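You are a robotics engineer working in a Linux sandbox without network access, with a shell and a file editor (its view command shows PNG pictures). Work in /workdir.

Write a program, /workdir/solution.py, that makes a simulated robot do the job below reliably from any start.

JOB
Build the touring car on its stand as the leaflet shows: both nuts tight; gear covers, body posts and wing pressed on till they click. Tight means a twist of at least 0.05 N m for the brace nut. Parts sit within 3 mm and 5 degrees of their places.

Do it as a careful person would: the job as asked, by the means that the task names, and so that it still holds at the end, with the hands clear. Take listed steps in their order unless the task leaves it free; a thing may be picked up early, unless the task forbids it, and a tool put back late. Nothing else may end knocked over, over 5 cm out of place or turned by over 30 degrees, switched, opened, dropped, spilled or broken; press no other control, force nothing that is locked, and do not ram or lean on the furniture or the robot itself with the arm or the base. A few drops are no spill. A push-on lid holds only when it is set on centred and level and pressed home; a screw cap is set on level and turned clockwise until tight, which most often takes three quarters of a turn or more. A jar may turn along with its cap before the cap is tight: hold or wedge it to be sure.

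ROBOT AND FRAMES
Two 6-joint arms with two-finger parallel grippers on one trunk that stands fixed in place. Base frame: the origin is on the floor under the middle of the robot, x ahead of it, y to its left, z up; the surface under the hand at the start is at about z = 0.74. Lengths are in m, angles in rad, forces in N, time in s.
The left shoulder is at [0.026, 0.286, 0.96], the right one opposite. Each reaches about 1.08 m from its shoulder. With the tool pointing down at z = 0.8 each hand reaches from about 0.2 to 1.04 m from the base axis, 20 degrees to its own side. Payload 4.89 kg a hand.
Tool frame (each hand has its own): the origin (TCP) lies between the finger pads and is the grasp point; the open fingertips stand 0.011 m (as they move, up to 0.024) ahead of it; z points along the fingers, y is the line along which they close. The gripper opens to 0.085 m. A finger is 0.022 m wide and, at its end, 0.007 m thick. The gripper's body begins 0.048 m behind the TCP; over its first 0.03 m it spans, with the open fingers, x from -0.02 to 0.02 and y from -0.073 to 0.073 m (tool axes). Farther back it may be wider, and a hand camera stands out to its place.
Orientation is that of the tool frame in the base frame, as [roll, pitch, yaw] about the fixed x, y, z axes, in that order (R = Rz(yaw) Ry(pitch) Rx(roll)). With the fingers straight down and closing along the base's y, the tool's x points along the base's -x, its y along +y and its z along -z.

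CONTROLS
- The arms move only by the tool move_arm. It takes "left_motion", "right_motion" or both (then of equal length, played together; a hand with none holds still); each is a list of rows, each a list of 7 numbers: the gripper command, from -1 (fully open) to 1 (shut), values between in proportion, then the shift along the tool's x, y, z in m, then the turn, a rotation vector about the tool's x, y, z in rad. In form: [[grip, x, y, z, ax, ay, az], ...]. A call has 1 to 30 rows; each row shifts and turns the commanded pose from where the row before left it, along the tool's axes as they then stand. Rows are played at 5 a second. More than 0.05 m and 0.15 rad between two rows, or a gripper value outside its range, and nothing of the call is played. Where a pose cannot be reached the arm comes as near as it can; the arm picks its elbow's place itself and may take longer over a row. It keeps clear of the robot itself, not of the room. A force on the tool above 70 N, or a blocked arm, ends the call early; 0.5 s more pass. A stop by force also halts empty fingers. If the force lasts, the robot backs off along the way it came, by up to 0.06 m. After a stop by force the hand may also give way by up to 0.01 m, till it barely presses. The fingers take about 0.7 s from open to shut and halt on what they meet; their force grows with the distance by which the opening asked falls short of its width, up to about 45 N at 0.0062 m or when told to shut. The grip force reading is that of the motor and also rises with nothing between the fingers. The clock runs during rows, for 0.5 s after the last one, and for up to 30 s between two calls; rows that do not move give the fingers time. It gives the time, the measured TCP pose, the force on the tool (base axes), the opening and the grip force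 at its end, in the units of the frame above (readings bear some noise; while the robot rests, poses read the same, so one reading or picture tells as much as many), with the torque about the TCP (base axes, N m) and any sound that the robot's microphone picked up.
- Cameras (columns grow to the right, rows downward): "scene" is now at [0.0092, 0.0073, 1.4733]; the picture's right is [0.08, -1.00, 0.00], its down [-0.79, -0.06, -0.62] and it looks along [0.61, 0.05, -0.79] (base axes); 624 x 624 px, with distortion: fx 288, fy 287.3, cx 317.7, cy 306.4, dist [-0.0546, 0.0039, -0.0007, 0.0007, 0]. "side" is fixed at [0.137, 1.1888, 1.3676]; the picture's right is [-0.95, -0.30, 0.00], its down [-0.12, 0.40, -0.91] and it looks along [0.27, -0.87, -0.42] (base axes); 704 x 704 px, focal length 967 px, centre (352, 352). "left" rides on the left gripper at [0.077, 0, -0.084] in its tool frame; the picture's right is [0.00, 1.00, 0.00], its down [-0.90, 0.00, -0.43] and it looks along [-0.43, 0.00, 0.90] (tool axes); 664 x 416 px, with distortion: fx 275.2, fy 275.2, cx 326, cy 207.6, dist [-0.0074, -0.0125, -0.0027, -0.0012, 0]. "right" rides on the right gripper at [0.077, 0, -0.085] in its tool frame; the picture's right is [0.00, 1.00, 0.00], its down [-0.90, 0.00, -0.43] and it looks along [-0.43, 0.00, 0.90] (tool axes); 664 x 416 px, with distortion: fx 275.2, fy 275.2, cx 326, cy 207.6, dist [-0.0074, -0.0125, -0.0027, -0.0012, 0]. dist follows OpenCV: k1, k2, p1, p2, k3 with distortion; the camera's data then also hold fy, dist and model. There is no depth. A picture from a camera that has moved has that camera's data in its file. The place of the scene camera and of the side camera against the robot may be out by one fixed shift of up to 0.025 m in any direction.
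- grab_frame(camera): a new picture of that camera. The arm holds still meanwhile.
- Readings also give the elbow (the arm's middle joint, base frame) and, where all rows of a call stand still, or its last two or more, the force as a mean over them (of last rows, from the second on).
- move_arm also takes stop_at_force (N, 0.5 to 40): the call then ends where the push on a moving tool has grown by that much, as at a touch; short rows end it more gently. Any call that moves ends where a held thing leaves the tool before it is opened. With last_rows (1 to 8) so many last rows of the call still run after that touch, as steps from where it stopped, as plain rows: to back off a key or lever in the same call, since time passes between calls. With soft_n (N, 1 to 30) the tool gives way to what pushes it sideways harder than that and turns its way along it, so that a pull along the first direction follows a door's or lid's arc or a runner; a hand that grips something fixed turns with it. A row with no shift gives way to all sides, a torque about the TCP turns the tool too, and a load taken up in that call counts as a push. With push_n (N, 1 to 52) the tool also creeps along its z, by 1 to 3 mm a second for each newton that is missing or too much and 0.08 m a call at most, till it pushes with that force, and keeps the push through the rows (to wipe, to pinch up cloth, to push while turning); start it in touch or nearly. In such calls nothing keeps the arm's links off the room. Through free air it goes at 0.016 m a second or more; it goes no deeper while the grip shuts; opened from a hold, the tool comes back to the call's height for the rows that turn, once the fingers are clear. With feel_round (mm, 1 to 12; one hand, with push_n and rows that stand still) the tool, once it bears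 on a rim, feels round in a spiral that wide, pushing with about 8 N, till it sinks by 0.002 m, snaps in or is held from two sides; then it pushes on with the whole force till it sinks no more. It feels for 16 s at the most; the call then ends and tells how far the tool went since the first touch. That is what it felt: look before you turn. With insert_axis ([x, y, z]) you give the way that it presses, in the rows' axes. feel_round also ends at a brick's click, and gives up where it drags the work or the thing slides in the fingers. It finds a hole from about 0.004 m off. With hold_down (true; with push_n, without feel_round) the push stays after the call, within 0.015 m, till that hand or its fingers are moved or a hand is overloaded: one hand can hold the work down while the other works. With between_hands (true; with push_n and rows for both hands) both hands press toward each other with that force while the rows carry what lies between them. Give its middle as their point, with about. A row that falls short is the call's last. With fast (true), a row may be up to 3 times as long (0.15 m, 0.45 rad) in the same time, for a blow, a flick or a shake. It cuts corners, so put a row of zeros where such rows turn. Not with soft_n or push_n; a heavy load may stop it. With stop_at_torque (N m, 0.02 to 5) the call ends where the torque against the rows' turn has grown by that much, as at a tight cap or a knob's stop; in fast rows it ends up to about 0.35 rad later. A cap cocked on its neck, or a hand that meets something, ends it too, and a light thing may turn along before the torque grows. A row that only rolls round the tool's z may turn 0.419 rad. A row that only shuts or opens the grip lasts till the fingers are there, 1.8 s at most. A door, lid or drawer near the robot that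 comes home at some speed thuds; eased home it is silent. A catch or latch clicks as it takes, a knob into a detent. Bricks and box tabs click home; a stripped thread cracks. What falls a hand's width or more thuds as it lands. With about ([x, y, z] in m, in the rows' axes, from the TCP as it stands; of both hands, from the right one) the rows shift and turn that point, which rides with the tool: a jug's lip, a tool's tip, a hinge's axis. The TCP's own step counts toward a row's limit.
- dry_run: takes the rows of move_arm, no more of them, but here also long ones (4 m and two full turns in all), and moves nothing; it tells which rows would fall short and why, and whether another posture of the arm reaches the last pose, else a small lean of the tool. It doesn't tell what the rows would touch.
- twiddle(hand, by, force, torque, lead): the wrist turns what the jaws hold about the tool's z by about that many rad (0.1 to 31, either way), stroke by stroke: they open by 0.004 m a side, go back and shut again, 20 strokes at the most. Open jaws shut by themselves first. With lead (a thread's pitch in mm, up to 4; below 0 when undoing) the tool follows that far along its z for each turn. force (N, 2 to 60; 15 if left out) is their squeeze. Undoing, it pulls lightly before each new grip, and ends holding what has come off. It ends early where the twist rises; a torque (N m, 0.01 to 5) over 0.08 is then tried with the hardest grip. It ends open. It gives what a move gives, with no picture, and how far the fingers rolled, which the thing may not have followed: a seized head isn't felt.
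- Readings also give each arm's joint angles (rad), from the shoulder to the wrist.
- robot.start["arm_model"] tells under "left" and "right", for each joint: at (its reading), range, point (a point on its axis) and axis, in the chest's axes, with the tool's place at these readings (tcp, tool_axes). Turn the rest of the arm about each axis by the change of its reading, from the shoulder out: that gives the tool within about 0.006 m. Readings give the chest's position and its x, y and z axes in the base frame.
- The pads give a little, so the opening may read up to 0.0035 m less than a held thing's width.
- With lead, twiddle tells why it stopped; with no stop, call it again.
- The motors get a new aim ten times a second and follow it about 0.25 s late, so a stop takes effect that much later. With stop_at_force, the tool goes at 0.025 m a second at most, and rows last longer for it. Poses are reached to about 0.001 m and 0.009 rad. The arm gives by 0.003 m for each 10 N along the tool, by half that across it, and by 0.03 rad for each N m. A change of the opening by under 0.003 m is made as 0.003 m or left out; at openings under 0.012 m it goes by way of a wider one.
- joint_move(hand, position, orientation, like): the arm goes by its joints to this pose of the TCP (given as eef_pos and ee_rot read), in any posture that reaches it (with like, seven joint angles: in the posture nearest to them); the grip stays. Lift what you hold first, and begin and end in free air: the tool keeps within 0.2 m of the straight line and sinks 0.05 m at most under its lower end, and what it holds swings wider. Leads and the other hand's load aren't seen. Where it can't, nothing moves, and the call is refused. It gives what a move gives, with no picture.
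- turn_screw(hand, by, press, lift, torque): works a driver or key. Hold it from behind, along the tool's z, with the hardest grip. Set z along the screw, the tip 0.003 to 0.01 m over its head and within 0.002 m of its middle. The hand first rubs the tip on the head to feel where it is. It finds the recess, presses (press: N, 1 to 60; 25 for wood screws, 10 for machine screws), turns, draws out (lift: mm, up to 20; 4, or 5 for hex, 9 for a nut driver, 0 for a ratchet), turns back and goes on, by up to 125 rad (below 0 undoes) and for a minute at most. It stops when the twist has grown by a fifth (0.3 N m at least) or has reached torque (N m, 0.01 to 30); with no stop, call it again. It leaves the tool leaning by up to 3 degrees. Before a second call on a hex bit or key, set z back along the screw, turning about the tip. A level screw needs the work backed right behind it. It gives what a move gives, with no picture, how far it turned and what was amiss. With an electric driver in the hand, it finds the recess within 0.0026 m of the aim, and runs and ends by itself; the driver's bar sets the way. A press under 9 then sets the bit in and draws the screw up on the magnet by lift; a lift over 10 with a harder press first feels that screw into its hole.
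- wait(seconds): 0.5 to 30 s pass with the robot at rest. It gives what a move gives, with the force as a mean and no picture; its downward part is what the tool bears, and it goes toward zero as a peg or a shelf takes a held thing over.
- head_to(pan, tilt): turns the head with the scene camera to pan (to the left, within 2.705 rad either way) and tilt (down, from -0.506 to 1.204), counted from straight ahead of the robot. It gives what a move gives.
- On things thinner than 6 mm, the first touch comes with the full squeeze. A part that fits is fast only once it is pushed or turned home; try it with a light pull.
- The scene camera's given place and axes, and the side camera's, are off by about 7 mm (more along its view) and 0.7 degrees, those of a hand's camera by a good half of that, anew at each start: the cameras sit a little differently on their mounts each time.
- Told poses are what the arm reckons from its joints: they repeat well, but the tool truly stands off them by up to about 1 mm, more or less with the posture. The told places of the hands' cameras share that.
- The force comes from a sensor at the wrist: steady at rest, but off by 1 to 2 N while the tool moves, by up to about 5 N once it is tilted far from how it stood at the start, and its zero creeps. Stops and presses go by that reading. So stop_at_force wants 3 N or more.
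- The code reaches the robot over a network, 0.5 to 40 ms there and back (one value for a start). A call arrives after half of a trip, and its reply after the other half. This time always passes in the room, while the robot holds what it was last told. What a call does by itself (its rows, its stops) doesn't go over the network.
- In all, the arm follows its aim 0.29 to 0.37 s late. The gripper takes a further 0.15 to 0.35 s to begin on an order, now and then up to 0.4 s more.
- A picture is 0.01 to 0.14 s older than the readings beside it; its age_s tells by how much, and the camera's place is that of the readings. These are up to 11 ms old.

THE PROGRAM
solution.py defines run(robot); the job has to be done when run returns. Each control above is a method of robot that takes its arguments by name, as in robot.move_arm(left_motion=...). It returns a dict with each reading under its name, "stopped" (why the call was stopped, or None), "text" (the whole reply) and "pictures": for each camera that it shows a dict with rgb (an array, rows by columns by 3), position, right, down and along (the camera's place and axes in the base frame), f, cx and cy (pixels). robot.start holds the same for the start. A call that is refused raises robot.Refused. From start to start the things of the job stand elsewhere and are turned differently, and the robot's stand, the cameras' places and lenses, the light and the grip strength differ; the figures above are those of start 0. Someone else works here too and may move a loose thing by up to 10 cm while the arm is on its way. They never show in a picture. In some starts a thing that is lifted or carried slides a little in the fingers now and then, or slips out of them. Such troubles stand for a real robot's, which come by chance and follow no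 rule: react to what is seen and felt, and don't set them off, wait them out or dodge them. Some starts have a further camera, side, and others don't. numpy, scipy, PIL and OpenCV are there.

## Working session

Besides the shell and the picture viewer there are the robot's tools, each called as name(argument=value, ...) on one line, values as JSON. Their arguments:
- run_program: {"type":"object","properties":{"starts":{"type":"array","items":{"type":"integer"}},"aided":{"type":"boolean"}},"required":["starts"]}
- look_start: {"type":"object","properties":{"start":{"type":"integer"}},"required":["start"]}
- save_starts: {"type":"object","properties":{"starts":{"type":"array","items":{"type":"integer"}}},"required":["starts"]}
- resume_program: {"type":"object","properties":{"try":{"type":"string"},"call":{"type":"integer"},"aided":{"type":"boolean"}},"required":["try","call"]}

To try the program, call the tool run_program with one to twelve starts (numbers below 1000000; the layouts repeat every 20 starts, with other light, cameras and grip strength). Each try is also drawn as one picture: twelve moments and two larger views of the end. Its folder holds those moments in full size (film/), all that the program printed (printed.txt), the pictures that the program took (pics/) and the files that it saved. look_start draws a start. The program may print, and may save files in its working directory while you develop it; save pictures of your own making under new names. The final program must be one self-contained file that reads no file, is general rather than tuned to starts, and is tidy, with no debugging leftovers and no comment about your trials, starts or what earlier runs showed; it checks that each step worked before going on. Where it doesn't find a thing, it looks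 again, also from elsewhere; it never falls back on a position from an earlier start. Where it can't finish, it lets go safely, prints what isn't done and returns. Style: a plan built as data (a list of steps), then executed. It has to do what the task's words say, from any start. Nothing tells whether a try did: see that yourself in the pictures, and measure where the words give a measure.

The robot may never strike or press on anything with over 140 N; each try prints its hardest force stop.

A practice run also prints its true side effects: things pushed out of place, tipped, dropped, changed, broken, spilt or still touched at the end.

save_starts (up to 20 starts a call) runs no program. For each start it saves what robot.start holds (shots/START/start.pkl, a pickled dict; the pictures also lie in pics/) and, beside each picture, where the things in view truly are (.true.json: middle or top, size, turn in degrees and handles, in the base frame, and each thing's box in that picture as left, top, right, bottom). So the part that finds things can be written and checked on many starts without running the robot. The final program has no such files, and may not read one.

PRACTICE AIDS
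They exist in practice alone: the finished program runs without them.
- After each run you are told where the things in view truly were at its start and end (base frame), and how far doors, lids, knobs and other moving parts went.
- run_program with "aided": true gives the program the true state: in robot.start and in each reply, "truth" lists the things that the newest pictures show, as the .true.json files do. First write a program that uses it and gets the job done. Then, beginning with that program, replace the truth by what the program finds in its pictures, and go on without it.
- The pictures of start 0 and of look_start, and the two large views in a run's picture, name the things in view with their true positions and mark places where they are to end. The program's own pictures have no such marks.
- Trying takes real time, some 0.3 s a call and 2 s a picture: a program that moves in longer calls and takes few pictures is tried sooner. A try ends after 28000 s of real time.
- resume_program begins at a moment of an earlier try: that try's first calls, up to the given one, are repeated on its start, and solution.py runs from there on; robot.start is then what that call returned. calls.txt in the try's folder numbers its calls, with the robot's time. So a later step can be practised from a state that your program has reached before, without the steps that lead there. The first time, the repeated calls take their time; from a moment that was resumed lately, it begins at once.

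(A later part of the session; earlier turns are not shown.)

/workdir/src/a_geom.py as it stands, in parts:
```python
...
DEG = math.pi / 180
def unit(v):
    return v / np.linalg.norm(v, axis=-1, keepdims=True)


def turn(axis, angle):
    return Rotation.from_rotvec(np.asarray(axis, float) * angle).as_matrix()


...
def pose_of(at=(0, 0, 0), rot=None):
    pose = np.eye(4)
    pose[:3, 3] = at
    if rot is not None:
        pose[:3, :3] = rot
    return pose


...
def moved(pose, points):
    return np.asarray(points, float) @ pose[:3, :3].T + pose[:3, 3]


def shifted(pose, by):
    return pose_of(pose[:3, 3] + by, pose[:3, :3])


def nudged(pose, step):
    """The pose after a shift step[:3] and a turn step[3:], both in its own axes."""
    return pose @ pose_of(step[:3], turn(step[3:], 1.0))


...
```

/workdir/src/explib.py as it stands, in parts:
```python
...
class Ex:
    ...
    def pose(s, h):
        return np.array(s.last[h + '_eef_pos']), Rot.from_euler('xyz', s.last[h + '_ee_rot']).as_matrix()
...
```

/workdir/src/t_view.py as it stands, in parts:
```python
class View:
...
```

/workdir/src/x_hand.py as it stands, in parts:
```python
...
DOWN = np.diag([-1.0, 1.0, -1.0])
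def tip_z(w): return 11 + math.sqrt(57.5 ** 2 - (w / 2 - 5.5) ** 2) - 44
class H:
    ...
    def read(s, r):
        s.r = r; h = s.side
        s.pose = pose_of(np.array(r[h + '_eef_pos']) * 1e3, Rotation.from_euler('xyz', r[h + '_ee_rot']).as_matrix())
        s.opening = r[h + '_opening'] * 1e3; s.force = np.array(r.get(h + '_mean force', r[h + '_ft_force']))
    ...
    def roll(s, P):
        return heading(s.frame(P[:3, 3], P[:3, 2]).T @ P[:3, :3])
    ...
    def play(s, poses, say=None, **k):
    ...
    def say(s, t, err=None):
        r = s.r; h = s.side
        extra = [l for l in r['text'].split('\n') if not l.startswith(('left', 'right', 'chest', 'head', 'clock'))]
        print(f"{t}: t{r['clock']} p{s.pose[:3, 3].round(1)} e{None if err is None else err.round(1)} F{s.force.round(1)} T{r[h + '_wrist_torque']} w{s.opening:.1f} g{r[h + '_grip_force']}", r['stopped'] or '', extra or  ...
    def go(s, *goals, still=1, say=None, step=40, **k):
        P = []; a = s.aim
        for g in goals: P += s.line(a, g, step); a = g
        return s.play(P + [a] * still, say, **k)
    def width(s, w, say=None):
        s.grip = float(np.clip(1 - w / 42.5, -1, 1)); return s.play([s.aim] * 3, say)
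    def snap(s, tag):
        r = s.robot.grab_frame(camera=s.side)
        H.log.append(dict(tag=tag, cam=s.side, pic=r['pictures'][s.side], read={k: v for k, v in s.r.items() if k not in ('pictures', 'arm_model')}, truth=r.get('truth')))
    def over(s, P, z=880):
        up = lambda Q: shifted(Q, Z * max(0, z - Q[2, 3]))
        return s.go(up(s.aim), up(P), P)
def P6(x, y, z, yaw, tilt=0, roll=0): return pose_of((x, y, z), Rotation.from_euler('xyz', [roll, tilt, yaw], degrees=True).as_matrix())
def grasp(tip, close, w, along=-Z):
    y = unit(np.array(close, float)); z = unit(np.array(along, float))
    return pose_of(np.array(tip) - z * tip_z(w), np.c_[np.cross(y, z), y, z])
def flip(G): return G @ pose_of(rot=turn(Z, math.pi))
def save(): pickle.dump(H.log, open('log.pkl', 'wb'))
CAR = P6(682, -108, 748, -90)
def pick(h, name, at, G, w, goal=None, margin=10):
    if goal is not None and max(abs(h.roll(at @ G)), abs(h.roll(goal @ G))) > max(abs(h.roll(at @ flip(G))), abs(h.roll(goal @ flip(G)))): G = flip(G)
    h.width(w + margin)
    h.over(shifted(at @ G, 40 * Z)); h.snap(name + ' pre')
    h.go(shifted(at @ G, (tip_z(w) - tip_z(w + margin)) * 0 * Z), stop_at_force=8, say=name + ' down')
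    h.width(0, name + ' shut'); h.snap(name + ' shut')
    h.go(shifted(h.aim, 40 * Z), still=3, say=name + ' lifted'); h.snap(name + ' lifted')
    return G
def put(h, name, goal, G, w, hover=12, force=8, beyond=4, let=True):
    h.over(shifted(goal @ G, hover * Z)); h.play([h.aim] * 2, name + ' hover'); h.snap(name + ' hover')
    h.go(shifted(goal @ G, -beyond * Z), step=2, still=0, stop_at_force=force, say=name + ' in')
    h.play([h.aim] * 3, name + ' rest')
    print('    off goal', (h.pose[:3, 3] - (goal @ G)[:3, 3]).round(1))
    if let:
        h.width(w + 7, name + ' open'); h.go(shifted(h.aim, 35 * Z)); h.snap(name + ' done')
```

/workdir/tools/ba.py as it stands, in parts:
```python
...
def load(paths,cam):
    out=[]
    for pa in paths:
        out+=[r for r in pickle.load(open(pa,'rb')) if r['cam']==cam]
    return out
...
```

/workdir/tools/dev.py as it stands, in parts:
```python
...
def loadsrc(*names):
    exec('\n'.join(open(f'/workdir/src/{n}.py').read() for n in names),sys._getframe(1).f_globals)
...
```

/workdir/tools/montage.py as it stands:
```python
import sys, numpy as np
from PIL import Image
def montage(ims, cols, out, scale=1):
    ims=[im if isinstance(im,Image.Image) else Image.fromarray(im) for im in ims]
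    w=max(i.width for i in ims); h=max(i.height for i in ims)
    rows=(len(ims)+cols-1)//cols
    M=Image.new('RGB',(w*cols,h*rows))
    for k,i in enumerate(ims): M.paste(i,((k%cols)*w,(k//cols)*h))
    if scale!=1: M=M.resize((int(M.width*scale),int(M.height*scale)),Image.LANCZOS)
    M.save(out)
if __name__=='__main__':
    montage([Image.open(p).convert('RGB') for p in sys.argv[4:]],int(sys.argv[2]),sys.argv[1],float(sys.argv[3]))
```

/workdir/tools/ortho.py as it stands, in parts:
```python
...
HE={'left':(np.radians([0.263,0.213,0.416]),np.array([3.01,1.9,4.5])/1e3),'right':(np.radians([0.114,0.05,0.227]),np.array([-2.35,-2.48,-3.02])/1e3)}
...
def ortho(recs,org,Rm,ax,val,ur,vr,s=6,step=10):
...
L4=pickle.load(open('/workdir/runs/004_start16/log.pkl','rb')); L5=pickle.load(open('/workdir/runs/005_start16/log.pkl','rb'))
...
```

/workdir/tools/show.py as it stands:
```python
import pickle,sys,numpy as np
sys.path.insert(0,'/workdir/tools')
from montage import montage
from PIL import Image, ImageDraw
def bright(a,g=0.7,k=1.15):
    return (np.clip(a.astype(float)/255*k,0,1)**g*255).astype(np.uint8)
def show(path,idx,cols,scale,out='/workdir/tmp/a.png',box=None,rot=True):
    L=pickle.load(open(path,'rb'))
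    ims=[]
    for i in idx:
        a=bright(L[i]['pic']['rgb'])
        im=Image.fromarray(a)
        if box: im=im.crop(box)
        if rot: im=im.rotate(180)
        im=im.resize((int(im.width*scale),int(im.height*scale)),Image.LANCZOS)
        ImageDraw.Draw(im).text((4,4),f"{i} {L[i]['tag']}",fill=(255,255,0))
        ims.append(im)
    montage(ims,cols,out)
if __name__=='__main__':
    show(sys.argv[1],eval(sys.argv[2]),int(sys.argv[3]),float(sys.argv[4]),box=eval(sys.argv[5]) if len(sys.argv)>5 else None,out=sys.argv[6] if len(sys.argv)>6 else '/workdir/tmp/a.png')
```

View /workdir/tmp/a.png

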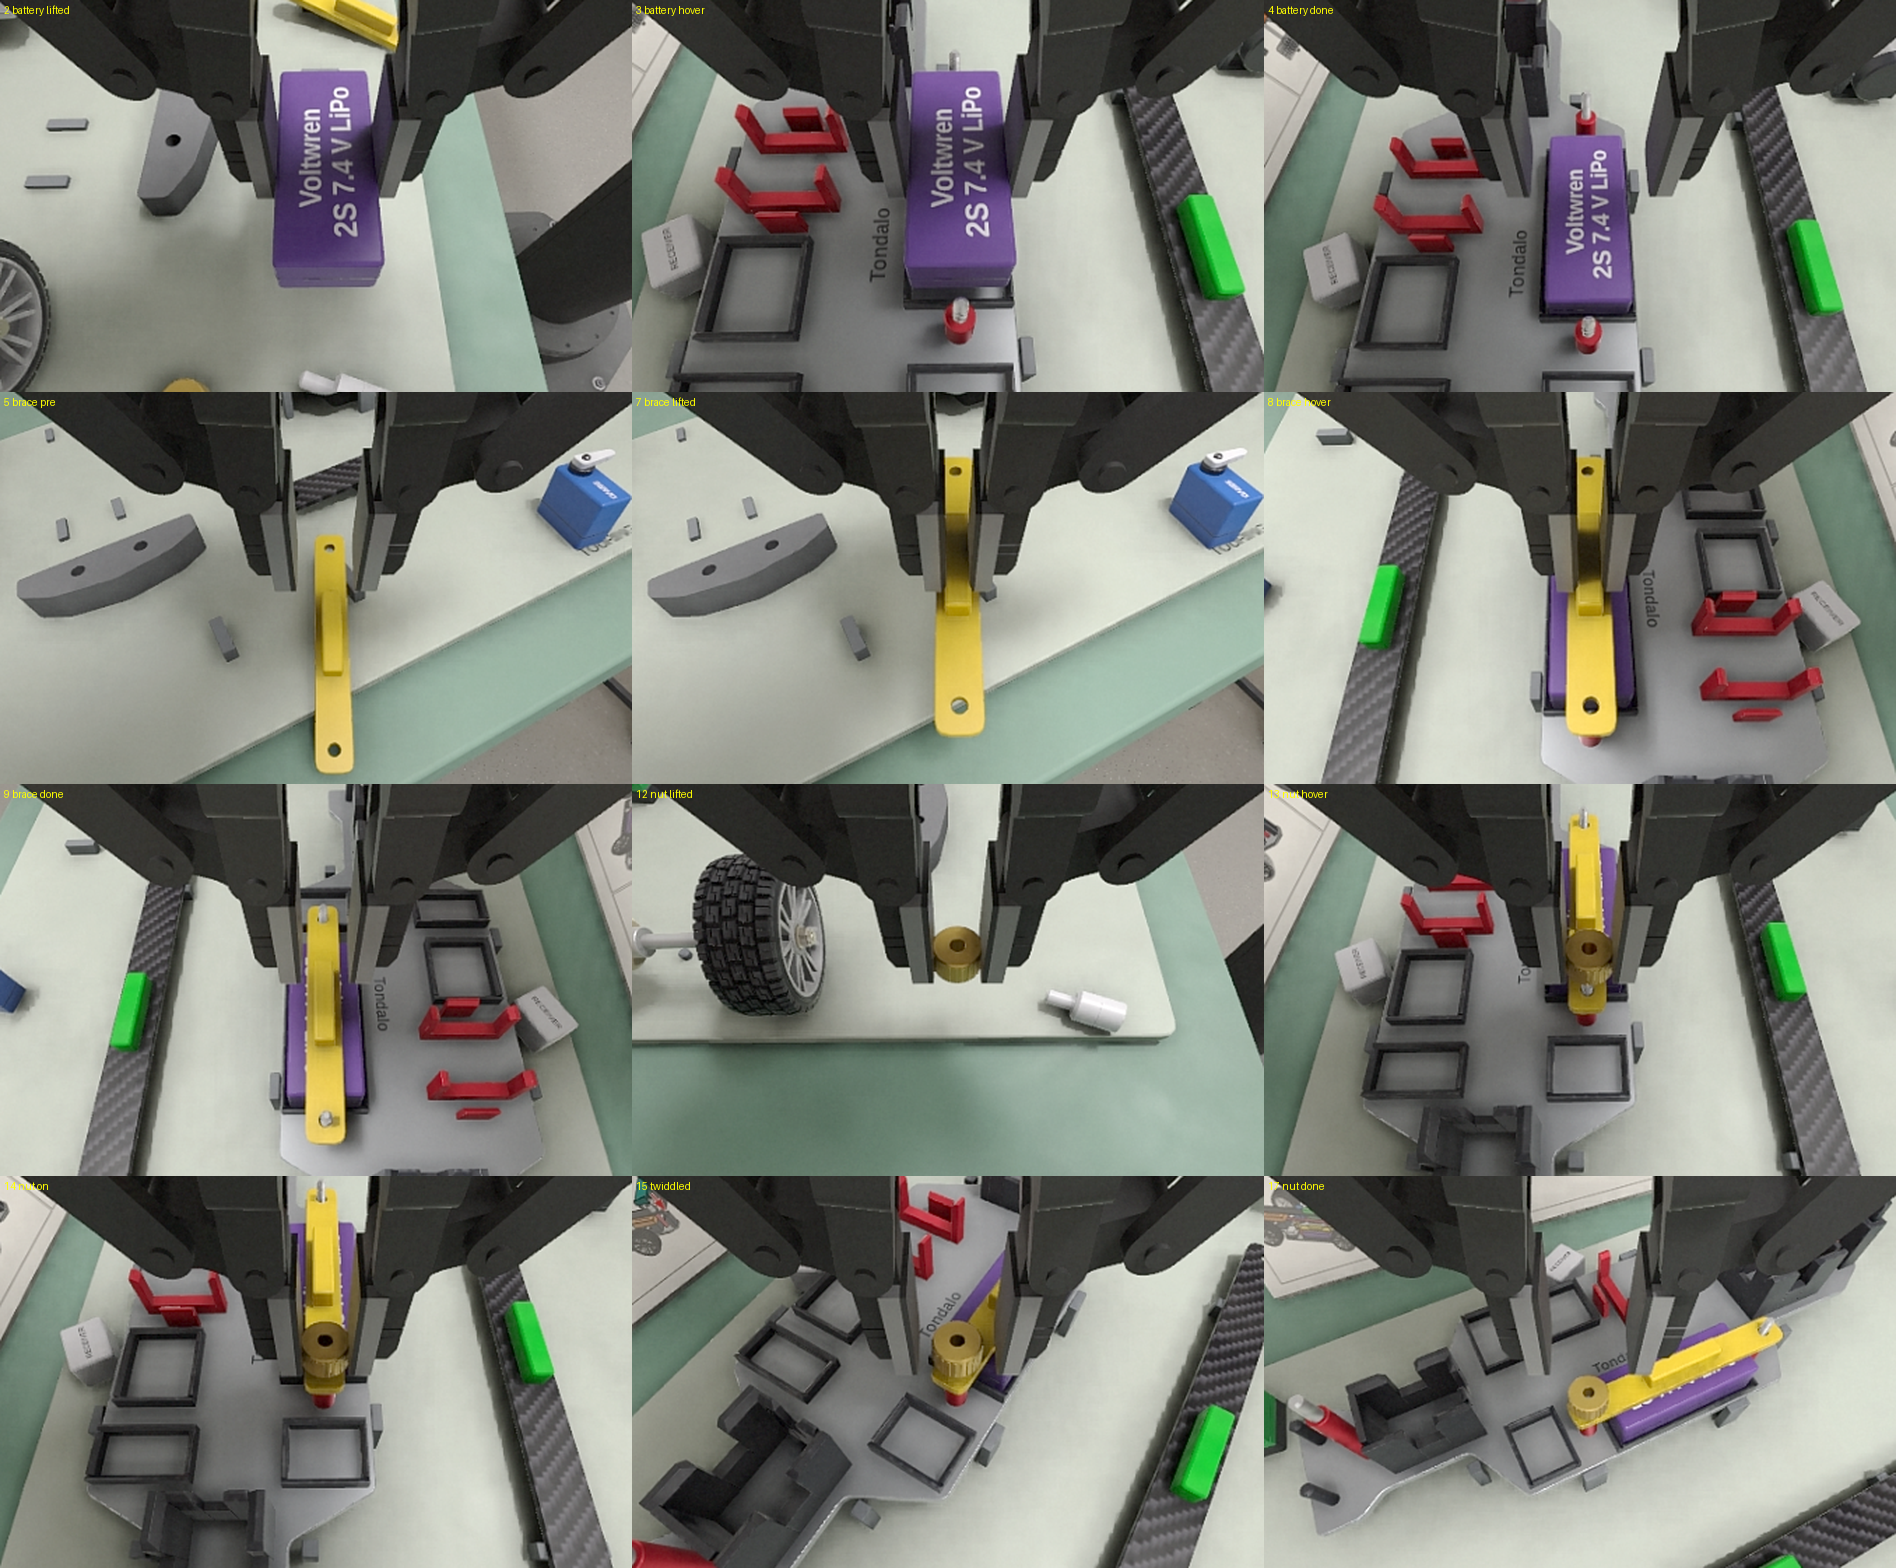

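```bash
cd /workdir; tail -4 runs/008_start16/calls.txt | cut -c1-200; cat > src/e7.py <<'E'
def run(robot):
    L, R = H(robot, 'left'), H(robot, 'right')
    try:
        L.go(shifted(L.aim, -35 * Z))
        for k in range(2):
            r = robot.twiddle(hand='left', by=20.0, force=15, torque=0.1, lead=1.0); L.read(r); L.say('twiddle'); L.aim = L.pose; L.snap('twiddled')
        L.grip = 1 - L.opening / 42.5
        L.go(shifted(L.aim, 35 * Z)); L.snap('nut done')
        goal = CAR @ pose_of((-16.5, 33, 22))
        G = pick(L, 'esc', P6(730.8, 85, 748, -7.3), grasp((0, 0, 8), Y, 26), 26, goal)
        put(L, 'esc', shifted(goal, (1.2, 1.2, 0)), G, 26)
        goal = CAR @ pose_of((-55.3, 33, 22))
        G = pick(L, 'servo', P6(463, -90.5, 748, 79.7), grasp((0, 0, 12), Y, 32), 32, goal)
        put(L, 'servo', goal, G, 32)
        goal = CAR @ pose_of((0, 0, 0))
        goal = CAR @ pose_of((-100, 0, 41.5))
        G = pick(L, 'axle', P6(673, 228.8, 778, -88.7), grasp((0, -37.5, -6), X, 6), 6, goal)
        put(L, 'axle', goal, G, 6, hover=26)
        L.go(shifted(L.aim, 100 * Z), pose_of((400, 600, 1100), DOWN))
        goal = CAR @ pose_of((30, 27.1, 41.6))
        G = pick(R, 'motor', P6(484, -236.3, 765, -90), grasp((5, 0, -3), X, 54), 54, goal)
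        put(R, 'motor', goal, G, 54, hover=22)
        goal = CAR @ pose_of((100, 0, 41.5))
        G = pick(R, 'axle', P6(731, -375, 778, -2), grasp((0, -37.5, -6), X, 6), 6, goal)
        put(R, 'axle', goal, G, 6, hover=26)
        goal = CAR @ pose_of((0, 0, 41.5))
        G = pick(R, 'shaft', P6(484, -376, 769, -90), grasp((-10, 0, -6), Y, 6), 6, goal)
        put(R, 'shaft', goal, G, 6, hover=22)
        goal = CAR @ pose_of((100, 0, 46))
        G = pick(R, 'cover', P6(653.3, -496.5, 744.5, 92.3, -9), grasp((0, 0, 4), Y, 40), 40, goal)
        R.go(pose_of((600, -150, 950), DOWN))
        L.go(pose_of((600, 100, 1000), DOWN))
        cam = pose_of((76.9, 0, -84.75), np.array([[0, 1, 0], [-0.9026, 0, -0.4304], [-0.4304, 0, 0.9026]]).T)
        def look(h, tgt, az, el, dist):
            a, l = az * DEG, el * DEG; hor = np.array([math.cos(a), math.sin(a), 0]); al = hor * math.sin(l) - Z * math.cos(l); dn = hor * math.cos(l) + Z * math.sin(l)
            U, _, Vt = np.linalg.svd(np.c_[np.cross(dn, al), dn, al] @ cam[:3, :3].T); Rt = U @ Vt
            return pose_of(np.array(tgt) - al * dist - Rt @ cam[:3, 3], Rt)
        L.go(look(L, (600, -150, 935), -90, 90, 200), still=2)
        for t, y in ((55, 0), (55, 90)):
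            R.go(pose_of((600, -150, 950), turn(X, t * DEG) @ turn(Z, y * DEG) @ DOWN), still=2); L.snap('cover under')
        L.go(pose_of((600, 200, 1000), DOWN), pose_of((400, 600, 1100), DOWN))
        put(R, 'cover', goal, G, 40, hover=14, let=False)
        R.snap('cover on')
    finally:
        save()
E
cat src/a_geom.py src/x_hand.py src/e7.py > solution.py
```

```text
51 180.2 s twiddle
52 180.2 s grab_frame
53 181.3 s move_arm
54 181.3 s grab_frame
```

resume_program(try="008_start16", call=53)

```text
start 16: the program ran to its end; ended at 465 s after 129 calls; force stops 0; side effects: tourer cover1 is still touched; picture: runs/009_start16/film.png
truly, at the start (base frame, m): drive battery middle [0.485, 0.182, 0.757], turned -90.0 degrees; battery brace middle [0.459, 0.048, 0.758], turned 153.0 degrees; receiver middle [0.757, -0.11, 0.756], turned -153.0 degrees; steering servo middle [0.462, -0.093, 0.764], turned 80.0 degrees; speed control middle [0.731, 0.085, 0.758], turned -7.0 degrees; drive motor middle [0.484, -0.241, 0.765], turned -90.0 degrees; wheel axle middle [0.673, 0.229, 0.778], turned -89.0 degrees; wheel axle middle [0.731, -0.375, 0.778], turned -2.0 degrees; drive shaft middle [0.484, -0.376, 0.769], turned -90.0 degrees; top deck middle [0.552, -0.108, 0.762], turned -90.0 degrees; foam bumper middle [0.55, 0.124, 0.756], turned 0.0 degrees; brace nut middle [0.534, 0.249, 0.754], turned 101.0 degrees; brace nut middle [0.581, -0.484, 0.746], turned 30.0 degrees; gear cover middle [0.787, 0.237, 0.753], turned -165.0 degrees; gear cover middle [0.653, -0.497, 0.751], turned 92.0 degrees; body post middle [0.479, 0.246, 0.754], turned 70.0 degrees
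truly, at the end (base frame, m): drive battery middle [0.647, -0.121, 0.779], turned -90.0 degrees; battery brace middle [0.646, -0.121, 0.795], turned -90.0 degrees; receiver middle [0.757, -0.11, 0.756], turned -153.0 degrees; steering servo middle [0.715, -0.048, 0.786], turned -89.0 degrees; speed control middle [0.714, -0.09, 0.78], turned -90.0 degrees; drive motor middle [0.708, -0.142, 0.79], turned -90.0 degrees; wheel axle middle [0.682, -0.006, 0.79], turned -90.0 degrees; wheel axle middle [0.681, -0.207, 0.79], turned -90.0 degrees; drive shaft middle [0.682, -0.107, 0.79], turned -90.0 degrees; top deck middle [0.552, -0.108, 0.762], turned -90.0 degrees; foam bumper middle [0.55, 0.124, 0.756], turned 0.0 degrees; brace nut middle [0.647, -0.075, 0.799], turned 39.0 degrees; brace nut middle [0.581, -0.484, 0.746], turned 30.0 degrees; gear cover middle [0.787, 0.237, 0.753], turned -165.0 degrees; gear cover middle [0.682, -0.207, 0.803], turned -90.0 degrees; body post middle [0.479, 0.246, 0.754], turned 70.0 degrees
h as was asked; the commanded pose now lies on the row's line, as far along as the tool got"] 
axle rest: t383.6 p[ 644.5 -207.4  808.4] e[-0.1  0.   0. ] F[ 0.4 -0.5  0.1] T[0.11, 0.05, 0.0] w5.9 g23.7   
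    off goal [0.  0.6 0.5]
axle open: t385.3 p[ 644.6 -207.4  808.4] e[0. 0. 0.] F[ 0.2 -0.4  0.3] T[0.11, 0.04, 0.0] w12.9 g0.1   
shaft down: t395.3 p[ 484.3 -365.7  787.4] e[ 0.3  0.3 -0. ] F[ 0.2 -0.5  0.6] T[0.09, 0.0, 0.01] w15.9 g0.1   
shaft shut: t397.4 p[ 484.2 -366.8  787.3] e[ 0.1 -0.9 -0.1] F[ 0.3 -0.4  0.2] T[0.09, 0.01, 0.0] w5.6 g23.3   
shaft lifted: t398.9 p[ 484.3 -365.7  827.4] e[ 0.2  0.4 -0. ] F[-0.4 -0.2  0.1] T[0.02, 0.06, -0.01] w5.6 g23.0   
shaft hover: t403.6 p[681.6 -98.5 829.8] e[-0.3 -0.4 -0.1] F[ 0.2 -0.2  0.3] T[0.07, 0.01, 0.01] w5.6 g23.5   
shaft in: t407.1 p[682.1 -98.2 807.9] e[ 0.1 -0.2  4. ] F[ 0.1 -0.7  0.8] T[0.09, 0.02, 0.0] w5.6 g23.2 stopped in row 13 (right hand): the force on the tool changed by as much as was asked; the commanded pose now lies on the row's line, as far along as the tool got ["stopped in row 13 (right hand): the force on the tool changed by as much as was asked; the commanded pose now lies on the row's line, as far along as the tool got"] 
shaft rest: t408.4 p[682.1 -98.2 807.9] e[0. 0. 0.] F[ 0.  -0.6  0.6] T[0.05, 0.04, 0.0] w5.6 g22.9   
    off goal [ 0.1 -0.2 -0. ]
shaft open: t410.1 p[682.1 -98.2 807.9] e[0. 0. 0.] F[ 0.2 -0.6  0.3] T[0.05, 0.02, 0.02] w12.9 g0.0   
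cover down: t423.0 p[ 652.4 -500.9  771.8] e[-1.1 -0.2  1. ] F[-0.2 -0.1  0.6] T[0.01, -0.04, 0.0] w50.0 g0.0   
cover shut: t424.6 p[ 652.5 -500.9  772.1] e[-0.8 -0.2  1.1] F[-0.2 -0.1  0.9] T[0.01, -0.04, -0.01] w39.6 g25.0   
cover lifted: t426.1 p[ 652.5 -500.9  811.5] e[-0.6 -0.2  0.3] F[-0.3  0.1  0.2] T[0.02, -0.02, -0.01] w39.6 g25.2   
cover hover: t461.5 p[ 681.3 -207.5  834.9] e[-0.5  0.4  0.2] F[0.3 0.2 0.3] T[-0.04, 0.04, 0.0] w39.6 g24.7   
cover in: t464.1 p[ 681.6 -207.3  823.9] e[-0.4  0.7  7.3] F[0.1 0.1 1.9] T[0.01, -0.02, 0.01] w39.6 g24.6 stopped in row 10 (right hand): the force on the tool changed by as much as was asked; the commanded pose now lies on the row's line, as far along as the tool got ["stopped in row 10 (right hand): the force on the tool changed by as much as was asked; the commanded pose now lies on the row's line, as far along as the tool got"] 
cover rest: t465.3 p[ 681.5 -207.3  823.9] e[-0.1  0.   0. ] F[0.2 0.1 1.2] T[0.02, -0.03, 0.01] w39.6 g25.0   
    off goal [-0.5  0.7  3.3]
```

```bash
cd /workdir; d=$(ls -d runs/*start16* | tail -1); echo $d; grep -v -e ' shut' -e ' open' -e ' hover' $d/printed.txt | sed 's/\["stopped.*//; s/stopped in row.*got/STOP/' | cut -c1-260 | head -50; python3 -c "
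import pickle
print([(i,r['tag']) for i,r in enumerate(pickle.load(open('$d/log.pkl','rb')))])"
```

```text
runs/009_start16
twiddle: t242.4 p[647.3 -74.6 823.9] eNone F[-0.7 -0.2 -0.1] T[0.02, -0.12, -0.01] w24.8 g0.1 the twist at the wrist rose to the torque asked for ['fingers rolled: 14.364', 'strokes: 7', 'stopped: the twist at the wrist rose to the torque asked for'] 
twiddle: t254.3 p[647.3 -74.6 823.9] eNone F[-0.4  0.1  0.2] T[0.01, -0.05, 0.0] w24.8 g0.0 the twist at the wrist rose to the torque asked for ['fingers rolled: 0.0', 'strokes: 2', 'stopped: the twist at the wrist rose to the torque asked for'] 
esc down: t263.6 p[730.8  84.7 780.3] e[ 0.  -0.3  0.3] F[-0.3  0.1  0.5] T[0.0, -0.04, 0.0] w35.5 g0.0   
esc lifted: t266.7 p[730.9  84.8 820.4] e[ 0.1 -0.1  0.3] F[-0.6 -0.  -0.2] T[0.01, -0.01, -0.02] w25.9 g24.7   
esc in: t274.1 p[715.8 -90.3 807.6] e[-0.4 -0.   9.6] F[-1.1  0.5  1.2] T[-0.01, 0.0, -0.02] w25.9 g25.0 STOP 
esc rest: t275.4 p[715.9 -90.3 807.7] e[0.1 0.  0.1] F[-0.8  0.3  0.6] T[-0.03, -0.02, -0.02] w25.9 g24.9   
    off goal [-0.3 -0.   5.7]
servo down: t285.1 p[463.1 -90.6 784. ] e[ 0.1 -0.1  0.5] F[-0.5  0.1  0.6] T[-0.03, -0.08, -0.02] w42.2 g0.0   
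servo lifted: t288.2 p[463.2 -90.4 823.8] e[0.2 0.1 0.1] F[-0.6  0.3 -0.5] T[-0.04, -0.06, -0.04] w31.8 g25.5   
servo in: t299.2 p[716.2 -51.9 811.1] e[1.2 0.8 9.6] F[-0.6  0.6  1.5] T[0.03, -0.08, 0.0] w31.8 g24.2 STOP 
servo rest: t300.5 p[715.1 -52.3 811.6] e[-1.1 -0.4  0.5] F[-0.1  1.6  1.4] T[-0.08, -0.05, 0.0] w31.8 g24.9   
    off goal [0.1 0.4 6.1]
axle down: t312.8 p[634.9 227.2 796.7] e[-0.6 -0.7  0.3] F[0.  0.  0.6] T[0.0, -0.02, -0.01] w15.9 g0.1   
axle lifted: t316.0 p[634.5 227.4 836.6] e[-0.8 -0.3  0. ] F[-0.8  0.1 -1.2] T[0.0, -0.06, -0.04] w5.6 g23.1   
axle in: t323.9 p[643.7  -7.6 808.4] e[-0.8  0.4  4.5] F[-0.3  0.5  1.3] T[0.03, -0.02, 0.01] w5.6 g23.2 STOP 
axle rest: t325.1 p[643.8  -7.6 808.4] e[0.1 0.  0. ] F[-0.1  0.2  1. ] T[0.04, -0.01, 0.01] w5.6 g23.0   
    off goal [-0.7  0.4  0.5]
motor down: t342.9 p[ 483.8 -241.4  781.6] e[-0.2 -0.1 -0.7] F[0.  0.  0.5] T[0.01, 0.02, 0.01] w64.0 g0.1   
motor lifted: t346.7 p[ 483.5 -242.1  821.8] e[-0.4 -0.7 -0.3] F[-0.3 -0.  -1. ] T[0.0, 0.03, -0.02] w54.0 g25.0   
motor in: t354.3 p[ 708.8 -142.8  806.3] e[-0.3  0.2  3.4] F[-2.  -0.8  5.9] T[-0.01, 0.09, -0.01] w54.0 g24.6   
motor rest: t355.6 p[ 708.9 -142.8  806.3] e[-0.2  0.2  3.4] F[-2.1 -0.6  6.2] T[-0.11, 0.05, 0.0] w54.0 g25.3   
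    off goal [-0.2  0.2 -0.6]
axle down: t368.7 p[ 729.2 -412.4  796.5] e[-0.5  0.1  0.1] F[ 0.2 -0.3  0. ] T[0.03, 0.01, 0.02] w16.3 g0.1   
axle lifted: t372.0 p[ 729.2 -412.6  836.7] e[-0.3 -0.2  0.2] F[ 0.  -0.2 -1. ] T[0.0, 0.0, 0.0] w5.9 g23.3   
axle in: t382.4 p[ 644.6 -207.4  808.4] e[0.1 0.6 4.5] F[ 0.2 -0.6  0.4] T[0.1, 0.01, 0.0] w5.9 g23.5 STOP 
axle rest: t383.6 p[ 644.5 -207.4  808.4] e[-0.1  0.   0. ] F[ 0.4 -0.5  0.1] T[0.11, 0.05, 0.0] w5.9 g23.7   
    off goal [0.  0.6 0.5]
shaft down: t395.3 p[ 484.3 -365.7  787.4] e[ 0.3  0.3 -0. ] F[ 0.2 -0.5  0.6] T[0.09, 0.0, 0.01] w15.9 g0.1   
shaft lifted: t398.9 p[ 484.3 -365.7  827.4] e[ 0.2  0.4 -0. ] F[-0.4 -0.2  0.1] T[0.02, 0.06, -0.01] w5.6 g23.0   
shaft in: t407.1 p[682.1 -98.2 807.9] e[ 0.1 -0.2  4. ] F[ 0.1 -0.7  0.8] T[0.09, 0.02, 0.0] w5.6 g23.2 STOP 
shaft rest: t408.4 p[682.1 -98.2 807.9] e[0. 0. 0.] F[ 0.  -0.6  0.6] T[0.05, 0.04, 0.0] w5.6 g22.9   
    off goal [ 0.1 -0.2 -0. ]
cover down: t423.0 p[ 652.4 -500.9  771.8] e[-1.1 -0.2  1. ] F[-0.2 -0.1  0.6] T[0.01, -0.04, 0.0] w50.0 g0.0   
cover lifted: t426.1 p[ 652.5 -500.9  811.5] e[-0.6 -0.2  0.3] F[-0.3  0.1  0.2] T[0.02, -0.02, -0.01] w39.6 g25.2   
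cover in: t464.1 p[ 681.6 -207.3  823.9] e[-0.4  0.7  7.3] F[0.1 0.1 1.9] T[0.01, -0.02, 0.01] w39.6 g24.6 STOP 
cover rest: t465.3 p[ 681.5 -207.3  823.9] e[-0.1  0.   0. ] F[0.2 0.1 1.2] T[0.02, -0.03, 0.01] w39.6 g25.0   
    off goal [-0.5  0.7  3.3]
[(0, 'twiddled'), (1, 'twiddled'), (2, 'nut done'), (3, 'esc pre'), (4, 'esc shut'), (5, 'esc lifted'), (6, 'esc hover'), (7, 'esc done'), (8, 'servo pre'), (9, 'servo shut'), (10, 'servo lifted'), (11, 'servo hover'), (12, 'servo done'), (13, 'axle pre'), (14, 'axle shut'), (15, 'axle lifted'), (16, 'axle hover'), (17, 'axle done'), (18, 'motor pre'), (19, 'motor shut'), (20, 'motor lifted'), (21, 'motor hover'), (22, 'motor done'), (23, 'axle pre'), (24, 'axle shut'), (25, 'axle lifted'), (26, 'axle hover'), (27, 'axle done'), (28, 'shaft pre'), (29, 'shaft shut'), (30, 'shaft lifted'), (31, 'shaft hover'), (32, 'shaft done'), (33, 'cover pre'), (34, 'cover shut'), (35, 'cover lifted'), (36, 'cover under'), (37, 'cover under'), (38, 'cover hover'), (39, 'cover on')]
```

```bash
cd /workdir; python3 tools/show.py runs/009_start16/log.pkl "[6,7,11,12,16,21,26,31,32,36,37,39]" 3 1.4 "(100,90,552,370)"; tail -3 runs/009_start16/calls.txt
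```

```text
180 464.1 s move_arm
181 465.3 s move_arm
182 465.3 s grab_frame
```

View /workdir/tmp/a.png

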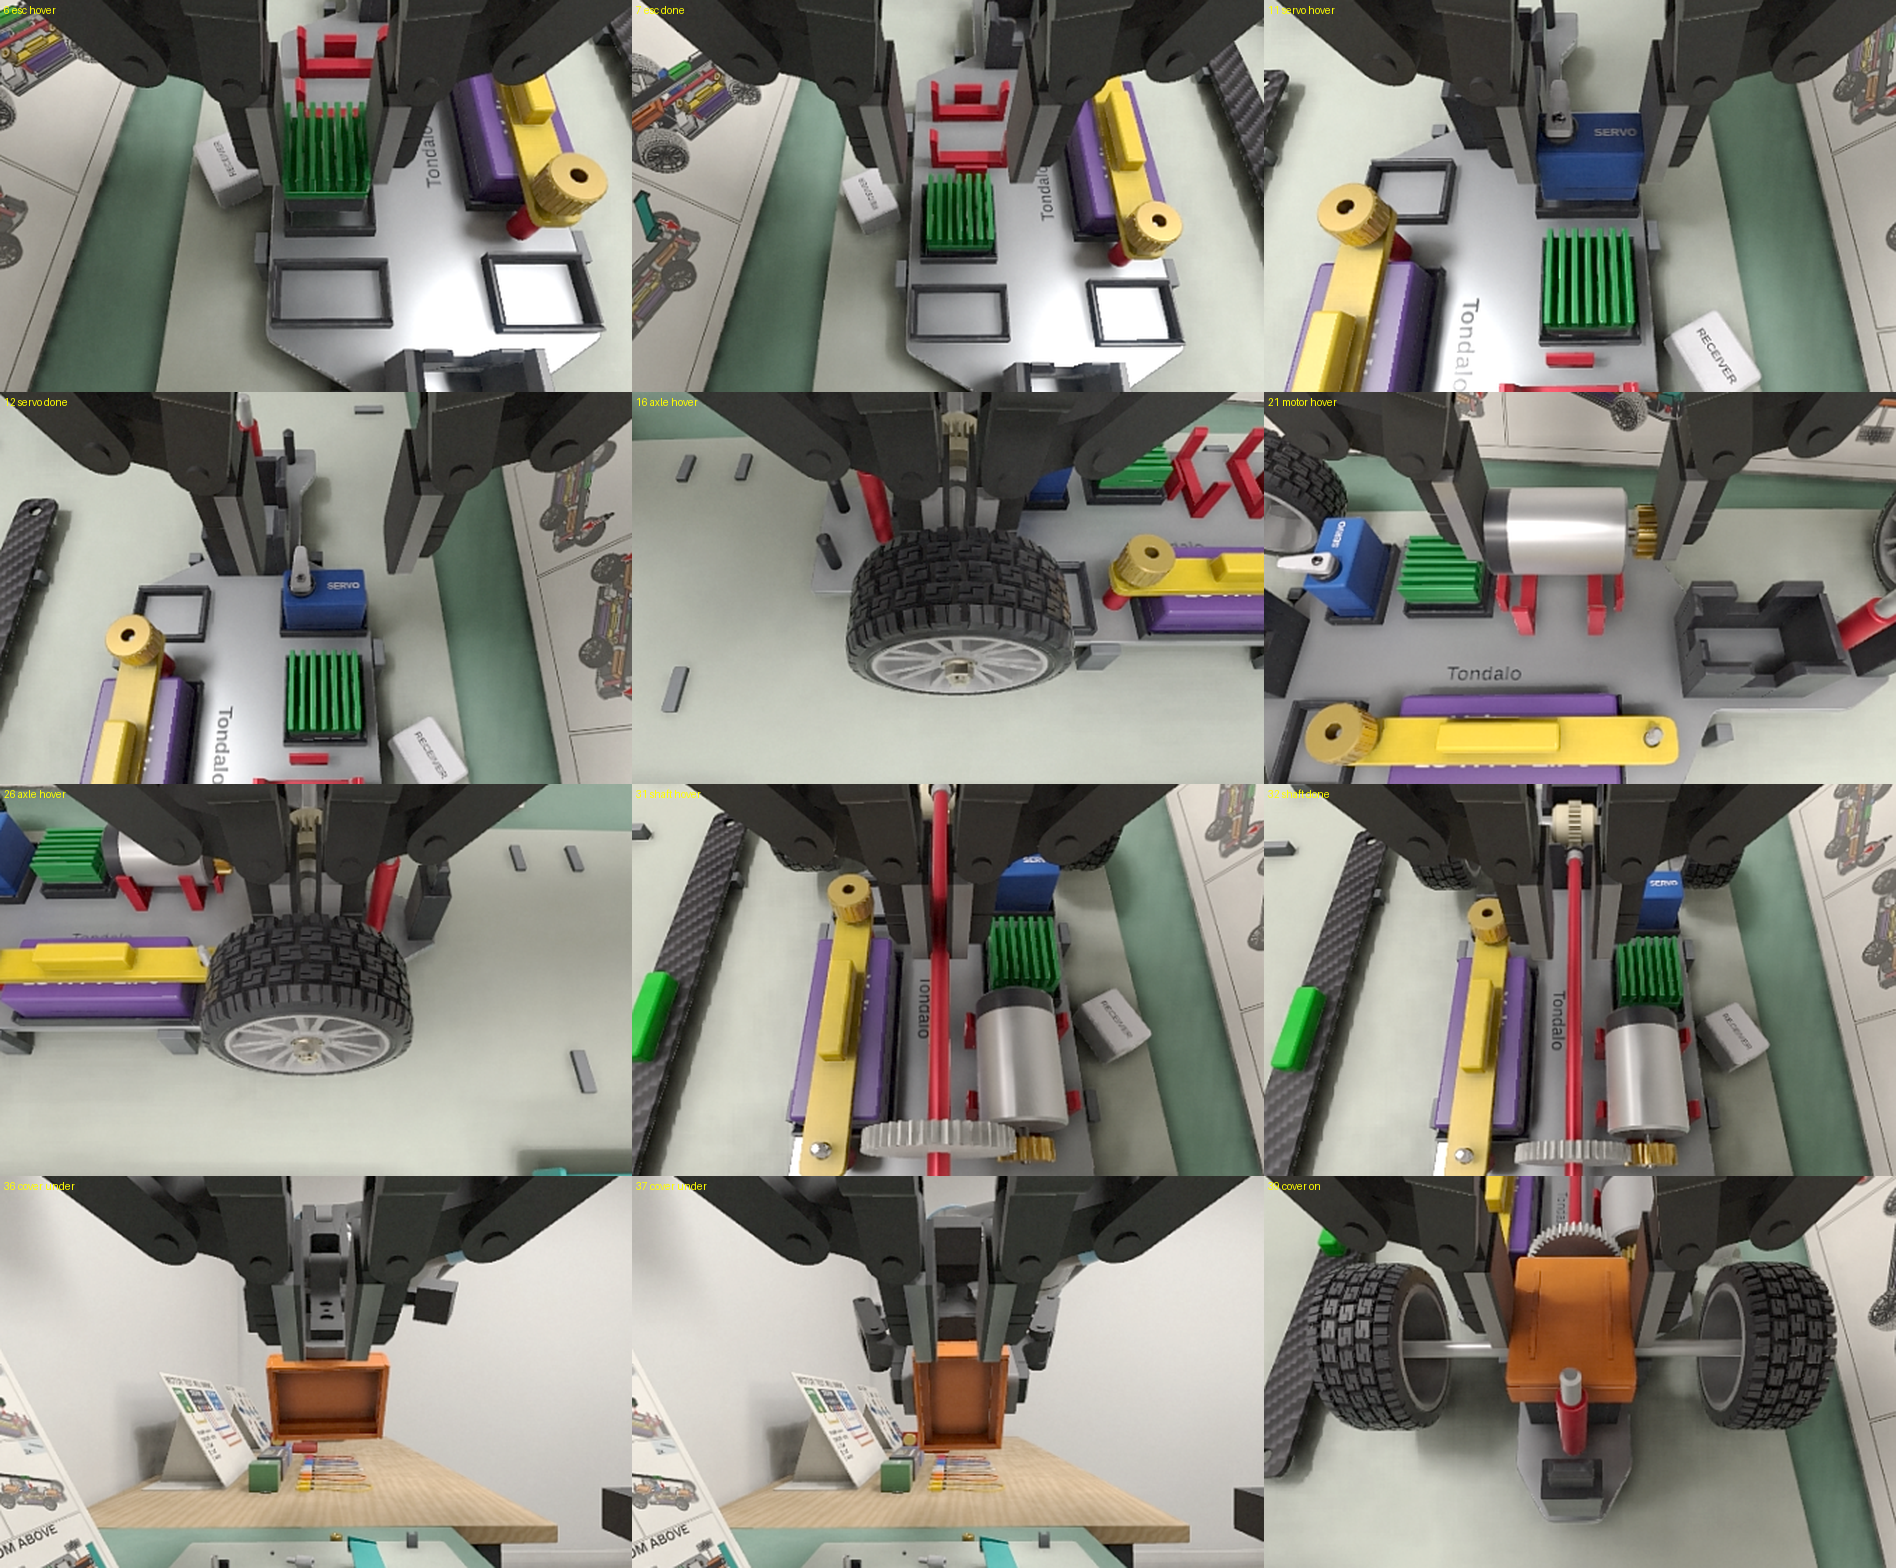

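```bash
cd /workdir; python3 - <<'E'
s=open('src/x_hand.py').read()
s=s.replace("""r['stopped'] or '', extra or '', [k for k in r if 'sound' in k] or '')""","""(r['stopped'] or '')[:20], [x[:150] for x in extra if not x.startswith('stopped in')] or '', [k for k in r if 'sound' in k] or '')""")
open('src/x_hand.py','w').write(s)
E
cat > src/e8.py <<'E'
CAR = P6(681.7, -107.2, 748, -90)
def press(h, name, top, close, force=32):
    h.width(0)
    G = grasp(top, close, 0)
    if abs(h.roll(G)) > abs(h.roll(flip(G))): G = flip(G)
    h.over(shifted(G, 6 * Z)); h.snap(name + ' over')
    h.go(shifted(G, -10 * Z), step=2, still=0, stop_at_force=4, say=name + ' touch')
    z0 = h.pose[2, 3]; print('   top at', z0 - tip_z(0) - 748)
    for k in range(9):
        h.aim = shifted(h.aim, 0 * Z)
        r = h.play([shifted(h.aim, -1 * Z), shifted(h.aim, -2 * Z)] + [shifted(h.aim, -2 * Z)] * 2, name + ' push')
        if h.force[2] > force or 'click' in r['text']: break
    h.snap(name + ' pressed')
    h.go(shifted(h.aim, 40 * Z)); h.snap(name + ' done')
def run(robot):
    L, R = H(robot, 'left'), H(robot, 'right')
    try:
        R.play([R.aim] * 15, 'cover push', push_n=30); R.snap('cover pushed')
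        print(R.r['text'][-300:])
        R.width(48, 'open'); R.go(shifted(R.aim, 35 * Z)); R.snap('cover done')
        R.go(shifted(R.aim, 100 * Z), pose_of((400, -700, 1100), DOWN))
        goal = CAR @ pose_of((-100, 0, 46))
        L.go(pose_of((600, 250, 950), DOWN))
        G = pick(L, 'cover', P6(787, 237, 746.8, -165, 0) @ COVER, grasp((0, 0, 4), Y, 40), 40, goal)
        put(L, 'cover', goal, G, 40, hover=14)
        press(L, 'cover', moved(CAR, (-100, 0, 61)), X)
        goal = CAR @ pose_of((0, 0, 61.5))
        G = pick(L, 'deck', P6(552, -108.2, 756, -90), grasp((0, 0, 4.5), Y, 9), 9, goal)
        put(L, 'deck', goal, G, 9, hover=18)
        ax = unit(np.array([14.5, -4.9, 0])); at = pose_of((464, 251.2, 754.5), np.c_[Z, np.cross(ax, Z), ax])
        al = -unit(X + Z); G = grasp((-5.3 + 7.8, 0, 15 - 7.8), Y, 13, al)
        goal = CAR @ pose_of((-131, 0, 64.5), turn(Z, -100 * DEG))
        G = pick(L, 'post', at, G, 13, goal)
        put(L, 'post', goal, G, 13, hover=16, force=5)
        press(L, 'post', moved(CAR, (-131, 0, 100)), X)
        goal = CAR @ pose_of((-151.5, 0, 22))
        G = pick(L, 'bumper', P6(552.5, 123.8, 748, 0), grasp((-1.7, -25, 5), X, 25.4), 25.4, goal)
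        L.over(shifted(CAR @ pose_of((-157, 0, 44)) @ G, 0 * Z), z=900); L.snap('bumper via')
        L.go(CAR @ pose_of((-151.5, 0, 43)) @ G, still=2); L.snap('bumper hover')
        L.go(shifted(goal @ G, -4 * Z), step=2, still=0, stop_at_force=8, say='bumper in'); print('    off goal', (L.pose[:3, 3] - (goal @ G)[:3, 3]).round(1))
        L.width(31, 'open'); L.go(shifted(L.aim, 45 * Z)); L.snap('bumper done')
        L.go(shifted(L.aim, 100 * Z), pose_of((400, 600, 1100), DOWN))
        goal = CAR @ pose_of((152, 0, 51))
        R.go(pose_of((550, -340, 950), DOWN))
        G = pick(R, 'wing', P6(549, -340.4, 748, 0), grasp((5, -22, 17), X, 30), 30, goal)
        R.go(shifted(R.aim, 60 * Z), pose_of((600, -150, 950), DOWN))
        L.width(85); L.go(pose_of((600, 100, 1000), DOWN))
        cam = pose_of((76.9, 0, -84.75), np.array([[0, 1, 0], [-0.9026, 0, -0.4304], [-0.4304, 0, 0.9026]]).T)
        def look(h, tgt, az, el, dist):
            a, l = az * DEG, el * DEG; hor = np.array([math.cos(a), math.sin(a), 0]); al = hor * math.sin(l) - Z * math.cos(l); dn = hor * math.cos(l) + Z * math.sin(l)
            U, _, Vt = np.linalg.svd(np.c_[np.cross(dn, al), dn, al] @ cam[:3, :3].T); Rt = U @ Vt
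            return pose_of(np.array(tgt) - al * dist - Rt @ cam[:3, 3], Rt)
        L.go(look(L, (600, -150, 930), -90, 90, 210), still=2)
        for t, y in ((0, 0), (0, 90), (0, -90), (55, -90), (55, 0), (55, 90)):
            R.go(pose_of((600, -150, 950), turn(X, t * DEG) @ turn(Z, y * DEG) @ DOWN), still=2); L.r = R.r; L.snap('wing under')
        L.go(pose_of((600, 200, 1000), DOWN), pose_of((400, 600, 1100), DOWN))
        R.go(pose_of((600, -200, 950), DOWN))
        put(R, 'wing', goal, G, 30, hover=16)
        press(R, 'wing', moved(CAR, (153, 0, 84)), X)
    finally:
        save()
E
python3 - <<'E'
import sys; sys.path.insert(0,'/workdir/tools')
from dev import *
loadsrc('a_geom','t_view','t_parts')
import ortho
def mk(r):
    v=View(r['pic']); w,t=ortho.HE[r['cam']]; v.pose=nudged(v.told,np.r_[t*1e3,w]); v.open[245:,:255]=0; v.open[245:,400:]=0; v.open[385:]=0; v.rec=r; return v
V=[mk(r) for r in ortho.L5[33:48] if r['tag'].startswith('axle')]+[mk(ortho.L4[i]) for i in (20,21,32,33,44,45,56,70,83)]
sh=SH['cover']()
for a in range(0,360,60):
    p=pose_of((787,237,746.8),turn(Z,-165*DEG)@turn([math.cos(a*DEG),math.sin(a*DEG),0],12*DEG))
    p,info,s=fit(sh,p,V,reaches=(10,8,6,4,3,2,2,2)); print(p[:3,3].round(1),Rotation.from_matrix(p[:3,:3]).as_euler('xyz',degrees=True).round(1),round(s,2))
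E
```

```text
[785.7 236.3 745.3] [  -0.7   -8.3 -164.9] 0.25
[785.6 235.8 742.9] [   4.7    2.5 -165.3] 0.19
[785.4 236.6 743.8] [  -2.5    1.3 -165.8] 0.2
[785.8 236.8 746.5] [  -4.5  -11.8 -164.9] 0.34
[785.8 236.8 746.5] [  -4.5  -11.8 -164.9] 0.34
[785.8 236.8 746.5] [  -4.5  -11.8 -164.9] 0.34
```

```bash
cd /workdir; sed -i 's/P6(787, 237, 746.8, -165, 0) @ COVER/P6(785.8, 236.8, 746.5, -164.9, -11.8, -4.5)/' src/e8.py; cat src/a_geom.py src/x_hand.py src/e8.py > solution.py
```

```text
(no output)
```

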